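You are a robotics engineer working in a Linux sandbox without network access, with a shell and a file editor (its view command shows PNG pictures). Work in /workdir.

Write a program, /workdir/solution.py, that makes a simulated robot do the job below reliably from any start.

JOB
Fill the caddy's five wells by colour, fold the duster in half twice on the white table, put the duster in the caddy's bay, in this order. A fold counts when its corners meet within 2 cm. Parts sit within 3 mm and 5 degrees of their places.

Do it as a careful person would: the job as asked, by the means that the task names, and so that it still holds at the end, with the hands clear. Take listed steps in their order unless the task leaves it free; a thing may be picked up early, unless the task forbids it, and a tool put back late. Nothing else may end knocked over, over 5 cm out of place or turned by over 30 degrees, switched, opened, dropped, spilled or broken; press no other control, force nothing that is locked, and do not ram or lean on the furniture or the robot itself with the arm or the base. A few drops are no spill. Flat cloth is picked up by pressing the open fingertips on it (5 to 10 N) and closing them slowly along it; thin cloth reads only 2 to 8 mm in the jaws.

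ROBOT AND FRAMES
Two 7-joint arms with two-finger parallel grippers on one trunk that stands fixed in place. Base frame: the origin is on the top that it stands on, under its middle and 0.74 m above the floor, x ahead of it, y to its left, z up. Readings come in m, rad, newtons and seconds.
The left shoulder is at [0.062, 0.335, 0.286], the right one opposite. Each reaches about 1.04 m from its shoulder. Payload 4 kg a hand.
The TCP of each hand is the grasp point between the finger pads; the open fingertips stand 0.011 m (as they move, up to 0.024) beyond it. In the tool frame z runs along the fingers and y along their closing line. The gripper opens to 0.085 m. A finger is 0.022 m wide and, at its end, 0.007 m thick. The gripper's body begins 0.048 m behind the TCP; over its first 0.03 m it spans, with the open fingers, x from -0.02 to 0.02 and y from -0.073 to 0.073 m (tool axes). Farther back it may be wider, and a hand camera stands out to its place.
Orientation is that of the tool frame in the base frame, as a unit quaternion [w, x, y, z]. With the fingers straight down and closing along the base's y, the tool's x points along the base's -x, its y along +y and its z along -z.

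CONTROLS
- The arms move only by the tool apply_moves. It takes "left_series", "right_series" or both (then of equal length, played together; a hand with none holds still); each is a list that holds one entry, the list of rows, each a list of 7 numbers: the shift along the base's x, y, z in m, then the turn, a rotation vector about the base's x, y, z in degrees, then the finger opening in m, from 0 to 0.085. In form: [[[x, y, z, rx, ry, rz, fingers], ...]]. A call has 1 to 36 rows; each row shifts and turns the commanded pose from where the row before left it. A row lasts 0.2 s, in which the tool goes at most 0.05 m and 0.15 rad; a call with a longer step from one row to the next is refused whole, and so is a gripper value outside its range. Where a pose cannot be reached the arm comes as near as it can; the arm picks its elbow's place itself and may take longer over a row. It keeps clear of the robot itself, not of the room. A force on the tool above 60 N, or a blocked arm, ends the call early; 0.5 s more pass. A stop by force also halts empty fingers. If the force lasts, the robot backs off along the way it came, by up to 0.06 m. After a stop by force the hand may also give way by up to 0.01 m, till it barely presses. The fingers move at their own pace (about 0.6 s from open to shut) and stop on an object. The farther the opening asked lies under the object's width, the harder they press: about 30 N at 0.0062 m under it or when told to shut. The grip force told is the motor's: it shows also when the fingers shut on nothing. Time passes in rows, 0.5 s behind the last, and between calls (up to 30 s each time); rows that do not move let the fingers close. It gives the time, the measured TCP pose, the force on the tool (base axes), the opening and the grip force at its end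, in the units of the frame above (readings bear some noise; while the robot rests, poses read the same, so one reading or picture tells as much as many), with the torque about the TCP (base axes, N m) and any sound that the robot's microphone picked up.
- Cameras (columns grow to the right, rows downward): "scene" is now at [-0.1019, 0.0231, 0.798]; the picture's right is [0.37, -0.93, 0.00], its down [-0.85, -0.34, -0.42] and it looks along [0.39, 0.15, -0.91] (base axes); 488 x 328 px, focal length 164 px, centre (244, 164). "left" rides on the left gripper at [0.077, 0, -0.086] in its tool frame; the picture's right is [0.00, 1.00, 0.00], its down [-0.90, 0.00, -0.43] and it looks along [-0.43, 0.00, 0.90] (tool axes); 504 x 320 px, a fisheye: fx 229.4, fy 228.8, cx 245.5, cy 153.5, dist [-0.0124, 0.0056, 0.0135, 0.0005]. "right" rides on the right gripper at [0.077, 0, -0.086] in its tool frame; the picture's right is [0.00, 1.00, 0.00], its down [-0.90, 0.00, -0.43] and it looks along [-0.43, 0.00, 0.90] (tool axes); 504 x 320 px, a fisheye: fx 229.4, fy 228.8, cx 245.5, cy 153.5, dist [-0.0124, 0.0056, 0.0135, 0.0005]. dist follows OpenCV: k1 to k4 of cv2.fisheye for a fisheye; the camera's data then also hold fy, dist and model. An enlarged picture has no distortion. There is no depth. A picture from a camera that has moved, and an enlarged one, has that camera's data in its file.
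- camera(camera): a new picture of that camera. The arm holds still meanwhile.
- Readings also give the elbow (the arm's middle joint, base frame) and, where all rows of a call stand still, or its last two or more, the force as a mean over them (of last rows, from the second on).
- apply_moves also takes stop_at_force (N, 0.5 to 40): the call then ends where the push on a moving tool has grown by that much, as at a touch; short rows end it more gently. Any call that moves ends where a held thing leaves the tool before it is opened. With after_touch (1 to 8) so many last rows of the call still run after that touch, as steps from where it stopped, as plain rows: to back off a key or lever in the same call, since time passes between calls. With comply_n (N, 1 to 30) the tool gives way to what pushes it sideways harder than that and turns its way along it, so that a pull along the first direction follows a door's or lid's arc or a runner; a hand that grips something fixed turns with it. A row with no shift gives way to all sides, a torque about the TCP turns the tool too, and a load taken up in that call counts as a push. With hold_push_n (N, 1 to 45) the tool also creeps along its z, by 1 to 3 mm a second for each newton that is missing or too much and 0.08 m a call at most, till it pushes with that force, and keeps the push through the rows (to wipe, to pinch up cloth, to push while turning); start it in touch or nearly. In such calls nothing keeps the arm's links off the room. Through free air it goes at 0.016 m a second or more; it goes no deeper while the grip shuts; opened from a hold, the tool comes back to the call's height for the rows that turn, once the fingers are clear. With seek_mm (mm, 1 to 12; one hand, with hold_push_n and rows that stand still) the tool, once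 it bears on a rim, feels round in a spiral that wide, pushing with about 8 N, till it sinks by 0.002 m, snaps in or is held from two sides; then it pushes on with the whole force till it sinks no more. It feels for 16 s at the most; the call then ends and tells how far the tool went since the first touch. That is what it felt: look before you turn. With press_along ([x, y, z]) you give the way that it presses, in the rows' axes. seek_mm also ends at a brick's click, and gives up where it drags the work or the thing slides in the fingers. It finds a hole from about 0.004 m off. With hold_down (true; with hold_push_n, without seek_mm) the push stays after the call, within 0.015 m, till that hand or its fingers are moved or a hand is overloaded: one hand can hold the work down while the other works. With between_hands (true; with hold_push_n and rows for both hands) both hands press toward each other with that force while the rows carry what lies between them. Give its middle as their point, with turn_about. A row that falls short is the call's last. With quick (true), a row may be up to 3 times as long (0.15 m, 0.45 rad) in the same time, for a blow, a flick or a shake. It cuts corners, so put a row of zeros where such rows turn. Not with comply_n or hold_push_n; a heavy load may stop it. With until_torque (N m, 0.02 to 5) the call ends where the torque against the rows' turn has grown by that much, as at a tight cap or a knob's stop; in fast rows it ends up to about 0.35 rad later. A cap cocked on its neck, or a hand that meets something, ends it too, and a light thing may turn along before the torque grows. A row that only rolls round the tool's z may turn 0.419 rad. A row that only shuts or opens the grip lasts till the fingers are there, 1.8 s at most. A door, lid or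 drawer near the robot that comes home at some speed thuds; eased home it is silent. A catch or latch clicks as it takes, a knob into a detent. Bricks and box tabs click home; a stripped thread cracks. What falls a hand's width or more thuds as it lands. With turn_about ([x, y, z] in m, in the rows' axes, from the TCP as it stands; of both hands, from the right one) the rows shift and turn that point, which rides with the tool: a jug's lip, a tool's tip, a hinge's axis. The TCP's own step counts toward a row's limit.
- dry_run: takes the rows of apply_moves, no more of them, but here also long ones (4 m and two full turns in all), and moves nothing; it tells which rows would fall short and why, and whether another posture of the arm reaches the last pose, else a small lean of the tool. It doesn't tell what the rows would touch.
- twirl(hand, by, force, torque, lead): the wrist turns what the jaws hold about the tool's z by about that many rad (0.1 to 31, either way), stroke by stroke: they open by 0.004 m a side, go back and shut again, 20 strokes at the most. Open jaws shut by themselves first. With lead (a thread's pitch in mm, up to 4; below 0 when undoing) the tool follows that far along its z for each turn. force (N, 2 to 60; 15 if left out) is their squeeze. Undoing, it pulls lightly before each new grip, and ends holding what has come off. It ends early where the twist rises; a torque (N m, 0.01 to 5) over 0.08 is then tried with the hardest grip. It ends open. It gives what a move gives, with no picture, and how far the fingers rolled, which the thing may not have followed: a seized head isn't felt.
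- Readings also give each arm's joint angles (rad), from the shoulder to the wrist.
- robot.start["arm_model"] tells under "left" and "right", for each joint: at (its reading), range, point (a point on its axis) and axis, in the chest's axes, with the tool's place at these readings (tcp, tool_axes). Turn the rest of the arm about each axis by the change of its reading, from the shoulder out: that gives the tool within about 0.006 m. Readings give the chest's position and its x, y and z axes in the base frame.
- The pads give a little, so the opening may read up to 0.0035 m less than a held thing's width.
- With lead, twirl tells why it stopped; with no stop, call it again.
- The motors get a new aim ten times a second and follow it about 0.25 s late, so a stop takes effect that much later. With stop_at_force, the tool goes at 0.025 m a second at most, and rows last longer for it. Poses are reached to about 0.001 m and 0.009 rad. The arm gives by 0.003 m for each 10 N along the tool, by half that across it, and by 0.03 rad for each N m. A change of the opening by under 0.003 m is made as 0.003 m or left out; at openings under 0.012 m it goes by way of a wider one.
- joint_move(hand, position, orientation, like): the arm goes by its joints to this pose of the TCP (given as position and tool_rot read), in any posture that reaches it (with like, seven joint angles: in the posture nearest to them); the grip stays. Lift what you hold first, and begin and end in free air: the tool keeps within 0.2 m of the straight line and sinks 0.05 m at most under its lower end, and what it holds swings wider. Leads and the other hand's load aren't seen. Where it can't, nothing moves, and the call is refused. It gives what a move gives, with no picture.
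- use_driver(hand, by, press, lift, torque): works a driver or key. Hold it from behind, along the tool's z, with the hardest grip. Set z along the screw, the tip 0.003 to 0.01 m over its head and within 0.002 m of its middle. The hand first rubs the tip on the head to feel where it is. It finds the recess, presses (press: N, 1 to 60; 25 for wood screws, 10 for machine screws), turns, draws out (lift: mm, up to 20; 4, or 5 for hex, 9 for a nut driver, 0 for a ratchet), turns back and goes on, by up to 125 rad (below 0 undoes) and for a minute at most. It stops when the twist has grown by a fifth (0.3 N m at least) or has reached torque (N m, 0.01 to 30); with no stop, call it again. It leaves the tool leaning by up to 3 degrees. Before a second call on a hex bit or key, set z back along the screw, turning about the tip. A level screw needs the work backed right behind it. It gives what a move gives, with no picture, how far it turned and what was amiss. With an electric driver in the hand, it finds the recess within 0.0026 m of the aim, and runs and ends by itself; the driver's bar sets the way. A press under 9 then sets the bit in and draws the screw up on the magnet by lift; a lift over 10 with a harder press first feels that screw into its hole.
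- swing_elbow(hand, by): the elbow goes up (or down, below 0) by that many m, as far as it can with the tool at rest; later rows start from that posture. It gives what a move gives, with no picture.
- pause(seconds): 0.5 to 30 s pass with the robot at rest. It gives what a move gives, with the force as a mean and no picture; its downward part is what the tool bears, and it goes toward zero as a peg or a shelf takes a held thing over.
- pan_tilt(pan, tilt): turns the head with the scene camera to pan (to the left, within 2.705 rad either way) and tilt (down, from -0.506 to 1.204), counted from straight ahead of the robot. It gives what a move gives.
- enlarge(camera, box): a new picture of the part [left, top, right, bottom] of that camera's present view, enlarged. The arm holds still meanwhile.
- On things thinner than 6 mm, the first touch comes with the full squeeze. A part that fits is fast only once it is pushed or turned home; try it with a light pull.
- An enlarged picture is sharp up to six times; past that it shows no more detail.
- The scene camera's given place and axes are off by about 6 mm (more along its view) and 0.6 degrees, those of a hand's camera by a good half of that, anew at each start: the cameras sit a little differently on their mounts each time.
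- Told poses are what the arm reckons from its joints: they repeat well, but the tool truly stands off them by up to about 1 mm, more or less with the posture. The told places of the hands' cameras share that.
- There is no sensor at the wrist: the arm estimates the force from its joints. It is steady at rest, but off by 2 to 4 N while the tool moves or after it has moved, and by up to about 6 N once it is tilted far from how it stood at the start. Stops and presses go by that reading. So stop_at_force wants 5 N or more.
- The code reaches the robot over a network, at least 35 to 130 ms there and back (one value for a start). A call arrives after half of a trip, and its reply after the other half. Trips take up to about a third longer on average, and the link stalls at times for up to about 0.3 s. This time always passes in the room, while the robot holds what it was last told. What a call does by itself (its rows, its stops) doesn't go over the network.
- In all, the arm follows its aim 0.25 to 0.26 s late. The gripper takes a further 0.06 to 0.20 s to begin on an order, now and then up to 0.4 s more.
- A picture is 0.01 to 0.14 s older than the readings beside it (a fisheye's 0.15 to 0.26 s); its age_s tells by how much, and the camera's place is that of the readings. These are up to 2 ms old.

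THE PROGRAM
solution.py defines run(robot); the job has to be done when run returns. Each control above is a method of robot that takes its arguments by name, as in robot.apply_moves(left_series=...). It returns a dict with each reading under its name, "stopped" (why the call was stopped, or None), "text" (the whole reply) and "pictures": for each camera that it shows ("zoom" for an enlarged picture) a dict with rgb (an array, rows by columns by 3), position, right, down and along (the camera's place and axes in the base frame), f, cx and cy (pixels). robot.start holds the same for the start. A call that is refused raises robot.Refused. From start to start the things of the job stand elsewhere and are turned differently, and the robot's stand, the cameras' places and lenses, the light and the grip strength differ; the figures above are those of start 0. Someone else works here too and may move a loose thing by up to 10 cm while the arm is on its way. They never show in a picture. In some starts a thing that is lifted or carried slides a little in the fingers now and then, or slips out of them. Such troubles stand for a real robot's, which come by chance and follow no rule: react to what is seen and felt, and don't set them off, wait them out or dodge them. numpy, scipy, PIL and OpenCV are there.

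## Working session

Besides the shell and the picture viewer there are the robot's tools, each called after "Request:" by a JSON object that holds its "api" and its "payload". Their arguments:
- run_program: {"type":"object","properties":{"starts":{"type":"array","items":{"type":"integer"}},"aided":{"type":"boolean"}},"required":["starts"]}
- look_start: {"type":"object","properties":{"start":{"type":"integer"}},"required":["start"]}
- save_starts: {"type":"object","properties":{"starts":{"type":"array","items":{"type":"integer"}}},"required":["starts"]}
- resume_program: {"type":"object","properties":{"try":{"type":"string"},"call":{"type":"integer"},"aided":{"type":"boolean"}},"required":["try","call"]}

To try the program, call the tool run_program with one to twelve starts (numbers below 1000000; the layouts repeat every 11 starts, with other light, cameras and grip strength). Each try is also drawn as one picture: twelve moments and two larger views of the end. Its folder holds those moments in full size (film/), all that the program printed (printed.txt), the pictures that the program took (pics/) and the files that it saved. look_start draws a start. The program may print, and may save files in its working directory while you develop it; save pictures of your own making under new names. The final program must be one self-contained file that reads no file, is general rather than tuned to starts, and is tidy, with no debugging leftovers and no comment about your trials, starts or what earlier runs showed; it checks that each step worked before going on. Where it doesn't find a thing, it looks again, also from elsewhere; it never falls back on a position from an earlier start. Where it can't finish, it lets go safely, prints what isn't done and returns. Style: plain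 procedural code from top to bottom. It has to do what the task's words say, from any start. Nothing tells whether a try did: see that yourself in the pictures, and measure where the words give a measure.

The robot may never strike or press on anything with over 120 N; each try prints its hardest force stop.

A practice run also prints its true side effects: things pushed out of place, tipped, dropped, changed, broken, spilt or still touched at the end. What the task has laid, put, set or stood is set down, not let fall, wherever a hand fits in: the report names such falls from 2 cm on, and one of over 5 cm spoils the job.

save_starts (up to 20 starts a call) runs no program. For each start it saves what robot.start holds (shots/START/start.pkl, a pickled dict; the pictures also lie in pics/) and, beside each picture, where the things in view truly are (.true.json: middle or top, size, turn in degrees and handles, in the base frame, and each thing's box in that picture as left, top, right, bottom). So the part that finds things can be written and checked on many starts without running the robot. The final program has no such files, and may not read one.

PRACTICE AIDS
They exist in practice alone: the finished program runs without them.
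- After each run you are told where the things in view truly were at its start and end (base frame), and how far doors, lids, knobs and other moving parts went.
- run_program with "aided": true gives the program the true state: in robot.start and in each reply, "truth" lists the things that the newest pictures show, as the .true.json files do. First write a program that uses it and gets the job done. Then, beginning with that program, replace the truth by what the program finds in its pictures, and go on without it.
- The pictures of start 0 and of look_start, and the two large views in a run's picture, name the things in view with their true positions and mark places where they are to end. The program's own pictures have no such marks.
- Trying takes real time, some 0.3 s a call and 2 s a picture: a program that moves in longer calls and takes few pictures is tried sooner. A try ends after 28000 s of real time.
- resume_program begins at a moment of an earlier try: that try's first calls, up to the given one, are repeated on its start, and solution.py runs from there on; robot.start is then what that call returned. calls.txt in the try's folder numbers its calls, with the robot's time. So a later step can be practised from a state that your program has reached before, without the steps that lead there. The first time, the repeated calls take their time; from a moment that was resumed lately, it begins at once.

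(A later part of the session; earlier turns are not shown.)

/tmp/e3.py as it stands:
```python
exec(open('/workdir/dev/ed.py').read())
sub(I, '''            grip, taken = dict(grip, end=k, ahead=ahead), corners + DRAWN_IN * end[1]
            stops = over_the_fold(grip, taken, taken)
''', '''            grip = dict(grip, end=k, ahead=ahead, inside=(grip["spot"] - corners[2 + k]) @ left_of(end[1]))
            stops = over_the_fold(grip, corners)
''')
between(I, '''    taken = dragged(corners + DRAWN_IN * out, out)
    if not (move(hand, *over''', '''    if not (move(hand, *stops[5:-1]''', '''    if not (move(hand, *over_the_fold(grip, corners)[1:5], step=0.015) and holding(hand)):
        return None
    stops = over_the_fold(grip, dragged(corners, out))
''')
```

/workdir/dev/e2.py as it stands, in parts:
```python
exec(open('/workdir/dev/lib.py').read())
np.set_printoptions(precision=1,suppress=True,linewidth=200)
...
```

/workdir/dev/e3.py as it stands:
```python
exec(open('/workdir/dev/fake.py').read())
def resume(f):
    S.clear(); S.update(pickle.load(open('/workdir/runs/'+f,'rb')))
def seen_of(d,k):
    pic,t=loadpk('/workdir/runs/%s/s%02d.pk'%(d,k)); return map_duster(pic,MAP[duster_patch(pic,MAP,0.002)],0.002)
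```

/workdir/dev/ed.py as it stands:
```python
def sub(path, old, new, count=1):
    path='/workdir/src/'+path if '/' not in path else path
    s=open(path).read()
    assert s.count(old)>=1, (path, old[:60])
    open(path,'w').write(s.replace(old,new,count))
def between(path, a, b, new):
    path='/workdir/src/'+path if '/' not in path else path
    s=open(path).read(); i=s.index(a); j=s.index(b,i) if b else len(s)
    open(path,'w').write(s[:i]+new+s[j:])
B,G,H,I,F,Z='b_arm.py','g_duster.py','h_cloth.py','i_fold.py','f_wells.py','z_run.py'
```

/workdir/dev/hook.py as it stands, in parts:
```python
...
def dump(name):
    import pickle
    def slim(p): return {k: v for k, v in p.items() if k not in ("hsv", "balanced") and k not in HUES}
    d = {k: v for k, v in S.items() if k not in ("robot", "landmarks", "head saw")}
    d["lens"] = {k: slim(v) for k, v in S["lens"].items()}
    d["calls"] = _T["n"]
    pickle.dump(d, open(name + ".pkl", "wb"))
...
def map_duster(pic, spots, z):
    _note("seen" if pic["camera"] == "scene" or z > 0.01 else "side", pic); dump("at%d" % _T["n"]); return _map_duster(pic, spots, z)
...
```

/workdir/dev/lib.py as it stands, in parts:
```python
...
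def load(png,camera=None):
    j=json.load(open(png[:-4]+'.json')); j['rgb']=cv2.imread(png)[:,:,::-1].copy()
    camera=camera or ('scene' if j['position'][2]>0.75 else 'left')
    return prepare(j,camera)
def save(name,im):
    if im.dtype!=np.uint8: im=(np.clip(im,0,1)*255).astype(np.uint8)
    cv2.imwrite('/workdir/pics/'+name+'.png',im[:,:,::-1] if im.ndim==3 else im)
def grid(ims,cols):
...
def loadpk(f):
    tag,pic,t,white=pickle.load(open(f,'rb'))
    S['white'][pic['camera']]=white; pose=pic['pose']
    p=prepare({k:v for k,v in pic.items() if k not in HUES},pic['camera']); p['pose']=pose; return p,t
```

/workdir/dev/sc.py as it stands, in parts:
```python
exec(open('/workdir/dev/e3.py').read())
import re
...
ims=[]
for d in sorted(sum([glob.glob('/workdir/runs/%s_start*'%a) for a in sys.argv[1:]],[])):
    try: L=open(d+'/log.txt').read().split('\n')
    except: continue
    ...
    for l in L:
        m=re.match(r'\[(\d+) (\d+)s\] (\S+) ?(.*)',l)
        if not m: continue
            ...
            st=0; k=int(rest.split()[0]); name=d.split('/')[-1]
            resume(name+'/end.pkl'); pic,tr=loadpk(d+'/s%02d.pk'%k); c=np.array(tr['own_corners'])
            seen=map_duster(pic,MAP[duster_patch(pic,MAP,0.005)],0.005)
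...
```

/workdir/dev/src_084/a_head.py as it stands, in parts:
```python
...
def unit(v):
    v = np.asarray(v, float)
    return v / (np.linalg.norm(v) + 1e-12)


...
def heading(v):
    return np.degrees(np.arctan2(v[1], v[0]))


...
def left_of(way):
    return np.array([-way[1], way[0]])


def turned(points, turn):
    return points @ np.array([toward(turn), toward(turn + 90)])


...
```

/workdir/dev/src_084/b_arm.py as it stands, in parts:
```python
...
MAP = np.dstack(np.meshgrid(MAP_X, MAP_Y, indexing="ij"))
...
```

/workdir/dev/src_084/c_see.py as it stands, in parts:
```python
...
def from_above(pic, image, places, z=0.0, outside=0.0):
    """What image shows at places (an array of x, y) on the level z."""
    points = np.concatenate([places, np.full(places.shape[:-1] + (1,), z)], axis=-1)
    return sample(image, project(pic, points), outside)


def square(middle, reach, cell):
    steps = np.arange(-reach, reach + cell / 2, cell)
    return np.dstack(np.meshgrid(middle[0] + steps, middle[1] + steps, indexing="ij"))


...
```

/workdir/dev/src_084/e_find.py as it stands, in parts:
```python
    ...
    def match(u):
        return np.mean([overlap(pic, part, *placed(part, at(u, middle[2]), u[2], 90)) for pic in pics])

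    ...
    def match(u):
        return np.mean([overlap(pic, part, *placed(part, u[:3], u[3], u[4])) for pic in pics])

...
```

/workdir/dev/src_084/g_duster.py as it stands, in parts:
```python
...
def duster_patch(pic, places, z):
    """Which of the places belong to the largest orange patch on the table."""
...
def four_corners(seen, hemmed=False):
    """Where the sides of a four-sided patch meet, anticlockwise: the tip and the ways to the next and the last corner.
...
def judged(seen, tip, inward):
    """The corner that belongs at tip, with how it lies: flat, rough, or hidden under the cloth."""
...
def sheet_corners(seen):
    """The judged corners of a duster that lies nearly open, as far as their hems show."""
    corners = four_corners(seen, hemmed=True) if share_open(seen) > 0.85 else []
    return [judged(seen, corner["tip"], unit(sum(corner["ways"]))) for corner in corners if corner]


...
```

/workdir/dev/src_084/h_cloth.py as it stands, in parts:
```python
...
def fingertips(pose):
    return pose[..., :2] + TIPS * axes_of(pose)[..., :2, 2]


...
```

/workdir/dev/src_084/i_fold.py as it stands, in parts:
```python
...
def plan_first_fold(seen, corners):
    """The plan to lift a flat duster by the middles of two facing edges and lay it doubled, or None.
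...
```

```bash
cd /workdir; cat > dev/cz.py <<'E'
exec(open('/workdir/dev/e3.py').read())
import re
def trace(*a): pass
rows=[]; got=set()
for d in sorted(sum([glob.glob('/workdir/runs/%s_start*'%a) for a in sys.argv[1:]],[])):
    try: L=open(d+'/log.txt').read().split('\n')
    except: continue
    name=d.split('/')[-1]
    for l in L:
        m=re.match(r'\[(\d+) (\d+)s\] (\S+) ?(.*)',l)
        if not m: continue
        n,t,tag,rest=m.groups()
        if tag=='TRUE' and ' seen ' in l: k=int(rest.split()[0]); c=np.array(eval(rest[rest.index('[['):rest.index(']]')+2]))/1000
        if tag=='lack' and float(rest.split()[0])<0.03:
            resume(name+'/end.pkl'); pic,tr=loadpk(d+'/s%02d.pk'%k)
            if pic['camera']!='scene': continue
            seen=map_duster(pic,MAP[duster_patch(pic,MAP,0.002)],0.002)
            for q in four_corners(seen,True):
                if q is None: continue
                inward=unit(sum(q['ways'])); j=np.argmin(np.linalg.norm(c[:,:2]-q['tip'],axis=1))
                key=(name,j,tuple((c[j]*[150,150,300]).round()))
                if key in got: continue
                got.add(key)
                J=judged(seen,q['tip'],inward)
                ax=np.array([-inward,left_of(-inward)])
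                par=ax@(q['tip']-pic['pose'][0][:2])/pic['pose'][0][2]
                pl=q['tip']+0.015*inward+turned(square((0,0),0.032,0.0005),heading(inward)-45)
                im=np.dstack([from_above(pic,pic['rgb'][...,w].astype(np.float32),pl,0.002) for w in range(3)]).astype(np.uint8).copy()
                rows.append(dict(name=name,k=k,z=c[j,2],off=ax@(J['tip']-q['tip']),true=ax@(c[j,:2]-q['tip']),par=par,lies=J['lies'],im=im))
pickle.dump(rows,open('/workdir/dev/cz.pk','wb'))
E
time python3 dev/cz.py 074 083 084; python3 - <<'E'
exec(open('/workdir/dev/lib.py').read())
rows=pickle.load(open('/workdir/dev/cz.pk','rb'))
print(len(rows))
for lo,hi in ((0,3),(4,7),(8,11),(12,15),(16,40)):
  for far in (0,1):
    v=[r for r in rows if lo<=round(r['z']*1000)<=hi and (r['par'][0]>0.3)==far]
    f=[r for r in v if r['lies']=='flat']
    print(lo,hi,'far' if far else 'near',len(v),'flat',len(f),'off',np.mean([r['off'][0]*1000 for r in f]).round(1),np.std([r['off'][0]*1000 for r in f]).round(1),'side',np.mean([r['off'][1]*np.sign(r['par'][1])*1000 for r in f]).round(1),np.std([r['off'][1]*np.sign(r['par'][1])*1000 for r in f]).round(1),'true retreat',np.mean([r['true'][0]*1000 for r in v]).round(1))
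ims=[]
for r in sorted(rows,key=lambda r:-r['z'])[:72]:
    im=r['im'].copy(); cv2.putText(im,'%s %.0f %s%s'%(r['name'][-2:],r['z']*1000,r['lies'][0],'F' if r['par'][0]>0.3 else 'N'),(40,122),0,0.45,(0,0,255),1); ims.append(im)
save('m',grid(ims,12))
E
```

```text
412
0 3 near 145 flat 138 off -2.3 2.6 side -0.4 3.1 true retreat -1.7
0 3 far 86 flat 80 off -2.9 2.6 side -0.9 2.5 true retreat -1.0
4 7 near 42 flat 42 off -3.3 2.7 side -0.1 2.9 true retreat -0.9
4 7 far 48 flat 47 off -0.8 2.4 side 0.2 1.4 true retreat -1.0
8 11 near 19 flat 19 off -3.8 2.5 side 1.5 4.2 true retreat -2.4
8 11 far 25 flat 25 off 0.0 2.8 side 0.6 2.4 true retreat -3.6
12 15 near 8 flat 8 off -6.3 2.7 side 4.1 2.7 true retreat -5.6
12 15 far 23 flat 22 off -2.5 4.5 side 3.7 2.3 true retreat -7.4
16 40 near 4 flat 1 off -6.2 0.0 side -0.0 0.0 true retreat -16.7
16 40 far 12 flat 11 off -2.5 3.8 side 4.0 2.4 true retreat -14.7
real	1m35.984s
user	2m27.178s
sys	0m19.870s
```

View /workdir/pics/m.png

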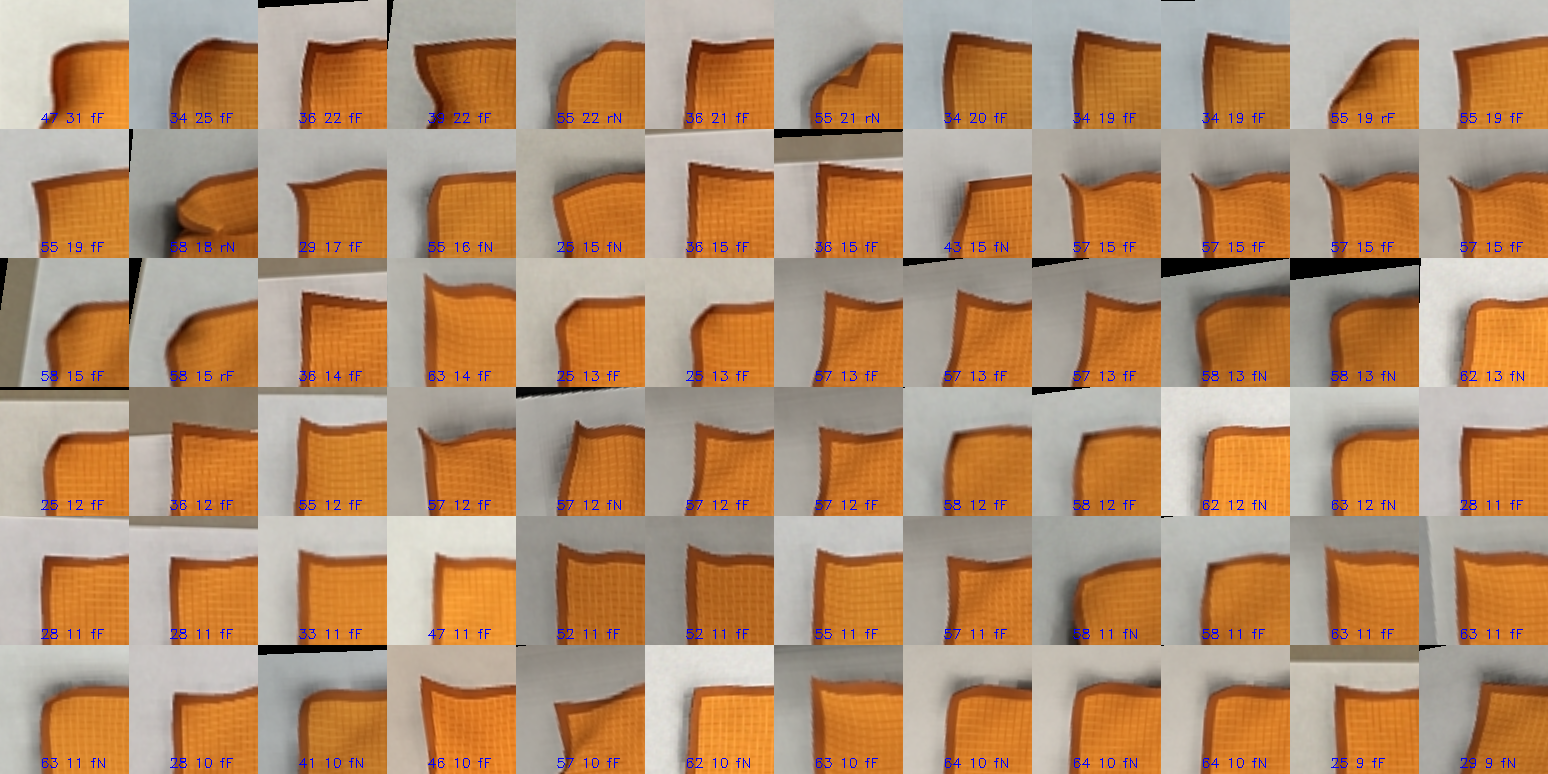

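```bash
cd /workdir; head -c 600 runs/084_start64/calls.txt; echo; sed -n '395,402p' runs/084_start64/calls.txt | cut -c1-300; cat > dev/po.py <<'E'
exec(open('/workdir/dev/e3.py').read())
import re
def trace(*a):
    pass
for d in sorted(sum([glob.glob('/workdir/runs/%s_start*'%a) for a in sys.argv[1:]],[])):
    try: L=open(d+'/log.txt').read().split('\n')
    except: continue
    name=d.split('/')[-1]; st=0
    for l in L:
        m=re.match(r'\[(\d+) (\d+)s\] (\S+) ?(.*)',l)
        if not m: continue
        n,t,tag,rest=m.groups()
        if tag=='TRUE' and ' seen ' in l:
            c2=np.array(eval(rest[rest.index('[['):rest.index(']]')+2]))/1000
            if st==2:
                st=0
                resume(name+'/at%s.pkl'%n0); pic,tr=loadpk(d+'/s%02d.pk'%k); c=np.array(tr['own_corners'])
                seen=map_duster(pic,MAP[duster_patch(pic,MAP,0.002)],0.002)
                plan=plan_first_fold(seen,sheet_corners(seen)); lead=turned(plan['way'],-plan['turn']); out=[]
                for hand,pose in plan['grips'].items():
                    p=fingertips(pose); two=np.argsort(np.linalg.norm(c[:,:2]-p,axis=1))[:2]
                    e=unit(c[two[0],:2]-c[two[1],:2]); mid=c[two,:2].mean(0)
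                    top,bot=two[np.argsort(c[two,:2]@lead)]
                    back=unit(c2[:,:2].mean(0)*0+plan['way'])
                    out.append('%s w %.1f off %+.0f in %.0f side %.0f lean %.0f z %.0f,%.0f -> top-bot %+.0f %+.0f'%(hand[0],pin[hand]*1000,1000*(p-mid)@lead,1000*abs((p-mid)@left_of(e)),1000*np.linalg.norm(c[two[0]]-c[two[1]]),pose[4],1000*c[top,2],1000*c[bot,2],-1000*(c2[top,:2]-c2[bot,:2])@back,1000*(c2[top,:2]-c2[bot,:2])@left_of(back)))
                print(name,' | '.join(out))
            k=int(rest.split()[0]); n0=n
        elif tag=='fold' and rest[0]=='1': st=1
        elif tag=='pinched' and st:
            if st==1: pin={}
            pin.update({x[0]:x[2] for x in eval(rest[:rest.index(']')+1])}); st=2
E
time python3 dev/po.py 083 084 074
```

```text
1 0.8 s apply_moves
2 1.9 s apply_moves
3 9.1 s joint_move
4 9.8 s apply_moves
5 11.5 s apply_moves
6 11.6 s dry_run
7 18.7 s apply_moves
8 19.8 s pan_tilt
9 19.9 s camera
10 19.9 s enlarge
11 20.3 s camera
12 20.6 s dry_run
13 24.1 s apply_moves
14 25.2 s pause
15 25.2 s enlarge
16 25.5 s dry_run
17 30.0 s apply_moves
18 31.1 s pause
19 31.1 s enlarge
20 31.4 s dry_run
21 34.2 s apply_moves
22 35.2 s pause
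23 35.3 s enlarge
24 35.6 s enlarge
25 35.9 s dry_run
26 41.2 s apply_moves
27 42.2 s pause
28 42.3 s enlarge
29 42.4 s enlarge
30 42.5 s enlarge
31 42.6 s enlarge
32 42.7 s enlarge
33 43.9
395 670.4 s pause
396 671.5 s apply_moves
397 673.1 s apply_moves
398 674.2 s apply_moves
399 675.8 s apply_moves
400 675.8 s dry_run
401 680.9 s apply_moves
402 681.0 s enlargeTraceback (most recent call last):
  File "/workdir/dev/po.py", line 19, in <module>
    plan=plan_first_fold(seen,sheet_corners(seen)); lead=turned(plan['way'],-plan['turn']); out=[]
  File "/workdir/src/i_fold.py", line 188, in plan_first_fold
    plan = plan_lay(choices, leads, lay, lambda grips: [0, 180])
  File "/workdir/src/h_cloth.py", line 140, in plan_lay
    ends, costs = places_to_lay(lay, toward(direction))
                  ~~~~~~~~~~~~~^^^^^^^^^^^^^^^^^^^^^^^^
  File "/workdir/src/h_cloth.py", line 113, in places_to_lay
    brink, inland = S["edges"][0]
                    ~^^^^^^^^^
KeyError: 'edges'

real	0m1.017s
user	0m1.385s
sys	0m0.198s
```

```bash
cd /workdir; sed -i "s|resume(name+'/at%s.pkl'%n0); pic|resume(name+'/at%s.pkl'%n0); S.setdefault('edges',[(np.array([S['edge'],0]),180)]); pic|" dev/po.py; sed -i 's/plan=plan_first_fold(seen,sheet_corners(seen)); lead/plan=plan_first_fold(seen,sheet_corners(seen)) if len(sheet_corners(seen))==4 else None\n                if plan is None: continue\n                lead/' dev/po.py; time python3 dev/po.py 083 084 074
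```

```text
074_start25 r w 4.5 off -2 in 20 side 306 lean 10 z 4,6 -> top-bot +14 -1 | l w 4.5 off -3 in 14 side 308 lean 10 z 6,5 -> top-bot +2 +2
074_start26 r w 2.4 off -2 in 17 side 316 lean 10 z 1,4 -> top-bot +6 +1 | l w 2.4 off -2 in 17 side 314 lean 0 z 1,1 -> top-bot +6 +6
074_start33 r w 2.4 off -3 in 12 side 310 lean 10 z 4,1 -> top-bot +4 -12 | l w 5.6 off -4 in 12 side 311 lean 10 z 7,1 -> top-bot -1 -6
074_start37 r w 4.8 off -5 in 15 side 311 lean 0 z 1,4 -> top-bot +16 +6 | l w 3.3 off -3 in 14 side 313 lean 0 z 1,2 -> top-bot +6 +4
074_start39 r w 2.4 off -4 in 16 side 309 lean 10 z 7,2 -> top-bot +7 -2 | l w 6.3 off -3 in 10 side 315 lean 10 z 5,5 -> top-bot +15 -21
083_start40 r w 2.4 off -4 in 16 side 311 lean 10 z 1,1 -> top-bot +6 -5 | l w 6.9 off -4 in 10 side 309 lean 10 z 5,1 -> top-bot +2 -4
083_start43 r w 2.6 off -1 in 10 side 306 lean 0 z 5,1 -> top-bot -6 -1 | l w 2.3 off -2 in 15 side 311 lean 0 z 1,2 -> top-bot +0 +3
083_start44 r w 2.4 off -3 in 12 side 312 lean 10 z 4,7 -> top-bot +5 -3 | l w 2.4 off -0 in 15 side 309 lean 10 z 1,1 -> top-bot +2 +3
083_start45 r w 2.3 off -1 in 17 side 311 lean 10 z 1,5 -> top-bot +2 +6 | l w 2.3 off -1 in 15 side 313 lean 0 z 1,4 -> top-bot +5 +3
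083_start47 r w 5.6 off -1 in 13 side 313 lean 10 z 1,1 -> top-bot +3 -4 | l w 2.3 off -4 in 18 side 306 lean 10 z 11,8 -> top-bot +2 +2
083_start48 r w 5.3 off -3 in 13 side 310 lean 0 z 1,3 -> top-bot +3 -8 | l w 5.9 off -2 in 17 side 310 lean 0 z 1,1 -> top-bot +6 -4
083_start49 r w 2.5 off -4 in 15 side 312 lean 10 z 6,2 -> top-bot +1 +7 | l w 2.5 off -1 in 13 side 314 lean 10 z 2,3 -> top-bot +5 +6
083_start50 r w 3.2 off -4 in 16 side 311 lean 10 z 1,9 -> top-bot -1 -5 | l w 2.8 off -4 in 12 side 313 lean 10 z 5,1 -> top-bot +2 -5
083_start52 r w 2.5 off -2 in 19 side 310 lean 0 z 2,1 -> top-bot -1 -1 | l w 2.9 off +5 in 11 side 313 lean 0 z 8,11 -> top-bot +6 +3
084_start55 r w 4.8 off -9 in 14 side 303 lean 10 z 20,4 -> top-bot -18 -19 | l w 6.8 off -5 in 13 side 311 lean 10 z 4,1 -> top-bot -11 -12
084_start55 r w 2.4 off -4 in 22 side 309 lean 10 z 1,5 -> top-bot -2 -7 | l w 2.4 off -7 in 8 side 305 lean 10 z 11,16 -> top-bot -18 -3
084_start58 r w 2.4 off -3 in 14 side 307 lean 10 z 6,12 -> top-bot +9 -6 | l w 1.9 off -5 in 14 side 308 lean 10 z 12,1 -> top-bot -13 +1
084_start59 r w 2.3 off -3 in 13 side 313 lean 0 z 1,1 -> top-bot +2 +1 | l w 4.9 off -3 in 18 side 315 lean 10 z 4,1 -> top-bot +5 +1
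084_start60 r w 2.4 off -3 in 17 side 310 lean 10 z 1,1 -> top-bot +7 -1 | l w 2.4 off -3 in 18 side 313 lean 10 z 1,1 -> top-bot +0 +0
084_start62 r w 4.9 off -4 in 13 side 307 lean 10 z 1,5 -> top-bot +4 +1 | l w 2.3 off -2 in 15 side 314 lean 10 z 1,10 -> top-bot +3 +3
084_start63 r w 2.3 off -2 in 22 side 309 lean 0 z 10,1 -> top-bot -3 -3 | l w 2.3 off -1 in 9 side 312 lean 0 z 1,14 -> top-bot +8 -9
084_start64 r w 5.7 off -8 in 14 side 311 lean 0 z 9,1 -> top-bot +2 -18 | l w 2.4 off -4 in 16 side 308 lean 20 z 1,1 -> top-bot -14 -20
084_start64 r w 2.4 off -7 in 14 side 310 lean 10 z 5,10 -> top-bot +4 +3 | l w 5.1 off -7 in 13 side 308 lean 0 z 1,3 -> top-bot -0 +9
real	0m15.816s
user	0m22.060s
sys	0m3.053s
```

```bash
cd /workdir; python3 - <<'E'
exec(open('/workdir/dev/lib.py').read())
rows=pickle.load(open('/workdir/dev/cz.pk','rb'))
ims=[]
v=[r for r in rows if r['lies']!='flat']+sorted([r for r in rows if r['lies']=='flat' and r['z']<0.008],key=lambda r:r['true'][0])[:16]
for r in v:
    im=r['im'].copy(); cv2.putText(im,'%s/%d %s z%.0f'%(r['name'][-2:],r['k'],r['lies'][0],r['z']*1000),(10,105),0,0.45,(0,0,255),1);cv2.putText(im,'%.0f %.0f'%tuple(r['true']*1000),(40,122),0,0.45,(0,0,255),1); ims.append(im)
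save('m',grid(ims,12))
E
```

```text
(no output)
```

View /workdir/pics/m.png

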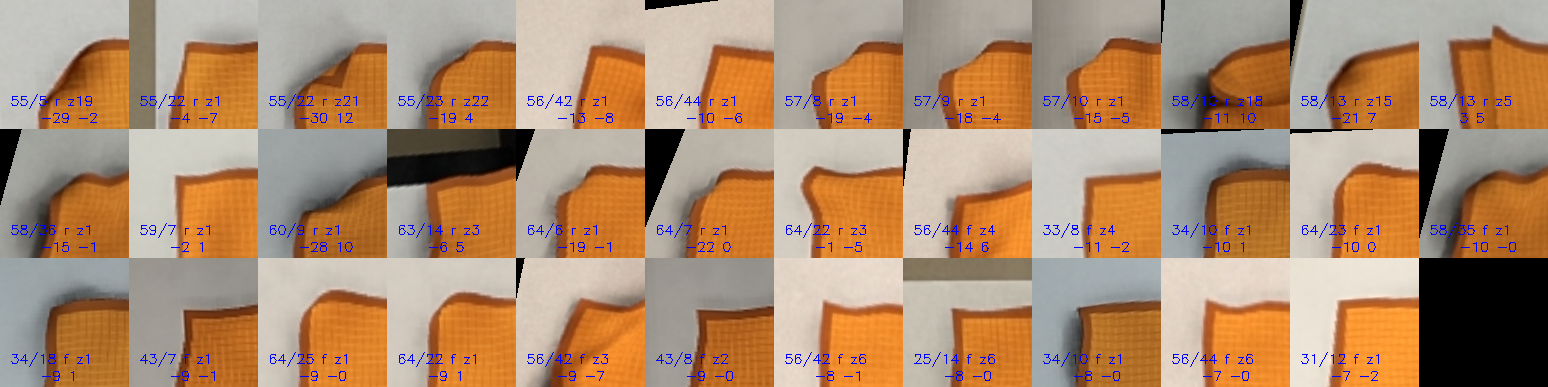

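```bash
cd /workdir; grep -B3 -A3 "hard to park" runs/084_start{57,58,63,68}/log.txt | cut -c1-250 | grep -v "TRUE\|round"; cat dev/fake.py; cat dev/q6.py
```

```text
runs/084_start57/log.txt-[653 1197s] laid False [0.0031, 0.0037] [array([0., 0., 0., 0., 0., 0., 0.]), array([-0.002, -0.004, -0.009,  0.139,  0.024,  1.385,  0.   ])]
runs/084_start57/log.txt-[655 1199s] laid True [0.0031, 0.0031] 
runs/084_start57/log.txt-[657 1206s] laid True [0.0031, 0.0031] 
runs/084_start57/log.txt:[668 1231s] hard to park right [ 0.531  -0.0171  0.155  47.029  -0.0184  0.6168  0.07  ]
runs/084_start57/log.txt-[674 1239s] plan 0.2941 2.4566 [ 0. -1.] [0.385 0.155] {'left': array([-137.4634,    0.    ,    0.    ]), 'right': array([132.5366,   0.    ,   0.    ])}
--
runs/084_start57/log.txt-[845 1572s] pinched [('right', 0.0263, 0.0027), ('left', 0.0256, 0.0027)] 10
runs/084_start57/log.txt-[847 1579s] laid True [0.0027, 0.0027] 
runs/084_start57/log.txt-[849 1588s] laid True [0.0027, 0.0027] 
runs/084_start57/log.txt:[859 1610s] hard to park left [ 0.5199  0.1315  0.155  47.0294  0.0409  0.7676  0.07  ]
runs/084_start57/log.txt-[865 1616s] lack 0.0069 [0.3098 0.3021 0.3045 0.3093]
--
runs/084_start58/log.txt-[250 387s] laid True [0.0024, 0.0019] 
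runs/084_start58/log.txt-[252 396s] laid True [0.0024, 0.0019] 
runs/084_start58/log.txt-[263 414s] elbow right [ 0.0915 -0.2562  0.6992] [0.3579, -0.2931, 0.5808]
runs/084_start58/log.txt:[266 423s] hard to park left [  0.2029   0.1543   0.1628 180.     -40.      20.       0.03  ]
runs/084_start58/log.txt-[271 436s] plan 0.0489 -89.9925 [-1. -0.] [ 0.1435 -0.    ] {'left': array([-45.0075,   0.    ,   0.    ]), 'right': array([44.9925,  0.    ,  0.    ])}
--
runs/084_start63/log.txt-[481 805s] pinched [('right', 0.0253, 0.0023), ('left', 0.026, 0.0034)] 10
runs/084_start63/log.txt-[483 813s] laid True [0.0034, 0.0023] 
runs/084_start63/log.txt-[485 822s] laid True [0.0034, 0.0023] 
runs/084_start63/log.txt:[495 844s] hard to park left [ 0.5227  0.1328  0.155  45.0285  0.0801  0.4052  0.07  ]
runs/084_start63/log.txt-[501 851s] lack 0.0077 [0.3045 0.3092 0.3133 0.3063]
--
runs/084_start63/log.txt-[571 991s] laid False [0.0027, 0.0015] [array([0., 0., 0., 0., 0., 0., 0.]), array([ 0.001, -0.002, -0.01 , -0.228,  0.445,  0.543,  0.   ])]
runs/084_start63/log.txt-[573 993s] laid True [0.0027, 0.0015] 
runs/084_start63/log.txt-[575 1001s] laid True [0.0023, 0.0015] 
runs/084_start63/log.txt:[585 1023s] hard to park left [ 0.5276  0.1302  0.155  45.1341  0.0179  0.2555  0.07  ]
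runs/084_start63/log.txt-[591 1031s] lack 0.0309 [0.2781 0.3121 0.3147 0.3027]
--
runs/084_start63/log.txt-[920 1592s] laid True [0.0015, 0.003] 
runs/084_start63/log.txt-[922 1600s] laid True [0.0015, 0.003] 
runs/084_start63/log.txt-[930 1615s] elbow left [0.2914 0.2195 0.6198] [0.323, 0.2799, 0.6098]
runs/084_start63/log.txt:[931 1616s] hard to park left [  0.5342   0.1002   0.155  -45.0295   0.204   -0.7046   0.07  ]
runs/084_start63/log.txt:[933 1619s] hard to park right [   0.5377   -0.1125    0.1542 -134.8453   -0.132   -10.7472    0.07  ]
runs/084_start63/log.txt-[941 1631s] plan 0.2924 -1.3314 [ 0. -1.] [0.3875 0.156 ] {'left': array([-133.8388,    0.    ,    0.    ]), 'right': array([136.1612,   0.    ,   0.    ])}
--
runs/084_start68/log.txt-[720 1337s] laid True [0.002, 0.0027] 
runs/084_start68/log.txt-[722 1345s] laid True [0.002, 0.0027] 
runs/084_start68/log.txt-[733 1363s] elbow right [ 0.1929 -0.2221  0.6704] [0.2961, -0.3209, 0.634]
runs/084_start68/log.txt:[736 1372s] hard to park left [  0.2522   0.0114   0.1544 135.323    0.1744   9.4762   0.07  ]
runs/084_start68/log.txt-[741 1385s] unwind left [0.913, -0.745, 0.86, 1.805, 0.737, 1.794, -1.307] True [-1.075, -0.155, -0.063, 1.778, 0.04, 1.351, -0.3]
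__name__='x'
exec(open('/workdir/dev/tv.py').read())
import time
np.set_printoptions(precision=3,suppress=True,linewidth=200)
def trace(*a):
    if a[0] not in('pinched',): print('   ',*a)
def in_reach(p): return True
def play(paths,**k):
    for h,p in paths.items():
        rows=np.array(rows_of(S['aim'][h],p)); assert np.linalg.norm(rows[:,:3],axis=1).max()<0.05 and np.linalg.norm(rows[:,3:6],axis=1).max()<8.6,rows
        S['aim'][h]=p[-1].copy()
    return True
def rest(*a): pass
def unmoved(s): return True
def raise_elbow(h): pass
def width(h): return 0.0035
def peek(*a): pass
def follow_caddy(p): return False
def look(h,pts=None): return None
def state(d):
    S.clear(); S.update(pickle.load(open('/workdir/runs/'+d+'/wells.pkl','rb'))); S.update({"heap": np.zeros((0, 4)), "tried": [], "shares": [], "laid by": [], "touch-ups": 0,'variant':1}); S['now']['stopped']=None
    S["edges"] = [(np.array([S["edge"]-0.22, 0.45]), -90)] if S["wall"] else [(np.array([S["edge"], 0.0]), 180), (np.array([S["edge"]-0.22, -0.5 if S["edge"]<0.46 else -0.4]), 90)]
    for h in HANDS: S['aim'][h]=parked(h)
def rect(back_mid,way,length,depth):
    half=length/2*left_of(way); return back_mid+np.array([-half,half,half-depth*way,-half-depth*way])
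def glance(*a): pass
def side_peek(): pass
def dragged(c,o): return c
exec(open('/workdir/dev/fake.py').read())
def creases_of(seen,tips):
    m=[{"spot":(a+b)/2,"inward":left_of(unit(b-a))} for a,b in zip(tips,np.roll(tips,-1,axis=0))]
    return sorted(zip(m,m[2:]),key=lambda pair: abs(pair[0]["inward"][0]))
def map_duster(*a): return {'level':0.005}
def layer_gap(*a): return 0.02
for d in sys.argv[1:]:
    state(d); print(d,S['edge'],S['wall'],bay_frame()[0])
    way=toward(S['edges'][0][1]); t0=time.time()
    sheet=rect(S['edges'][0][0]+0.335*way,way,SIDE,SIDE)
    for t in sheet:
        for h in HANDS: S['aim'][h]=parked(h)
        print(' iron',t,iron(None,[{'tip':t,'inward':unit(sheet.mean(0)-t)}]))
    for h in HANDS: S['aim'][h]=parked(h)
    plan=plan_first_fold(None,[{'tip':t} for t in sheet]); print(' fold1',plan and len(plan['stops']),round(time.time()-t0,1)); t0=time.time()
    if not plan: continue
    for s in plan['stops']: print({h[0]:np.r_[p[:3]*1000,p[3:6]].round().astype(int).tolist() for h,p in s.items()})
    pinch(plan['grips'],None,7) if 0 else None
    for h in HANDS: S['aim'][h]=changed(plan['stops'][-1][h],z=0.1)
    park(*HANDS)
    mid=np.mean([p[:2] for p in plan['stops'][-1].values()],axis=0)
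    strip=rect(mid+0.01*plan['way'],plan['way'],SIDE,SIDE/2)
    strip=slide_strip(None, strip); print(' slide',strip is not None,round(time.time()-t0,1)); t0=time.time()
    if strip is None: continue
    park(*HANDS)
    plan=plan_second_fold(strip); print(' fold2',plan['hand'],[p.round(3).tolist() for p in over_the_fold(plan,strip)[::4]],round(time.time()-t0,1)); t0=time.time()
    back,closed=(take_by_faces(None,plan) and second_fold(strip,plan)); park(*HANDS)
    pack=rect(strip.mean(0),back,SIDE/2,SIDE/2)
    print('closed',closed,pack[closed-2]); corners_meet({'level':0.005},pack,pack[closed-2])
    for closed in (0,1):
        for h in HANDS: S['aim'][h]=parked(h)
        tips=slide_pack(None, np.roll(pack,-closed,axis=0)); print(' slide',tips is not None,round(time.time()-t0,1)); t0=time.time()
        if tips is None: continue
        plan=plan_carry(tips); print(plan['reach'][-1],plan['lift'][-1]); park(*HANDS)
        take_by_faces(None,plan); w=carry_to_bay(tips,plan); print(w,round(time.time()-t0,1))
    if w is not None:
        mid,ax=bay_frame(); c=rect(mid+SIDE/4*ax[0],ax[0],SIDE/2,SIDE/2); corners_meet({'level':0.012},c,c[np.argmax(c@w)])
```

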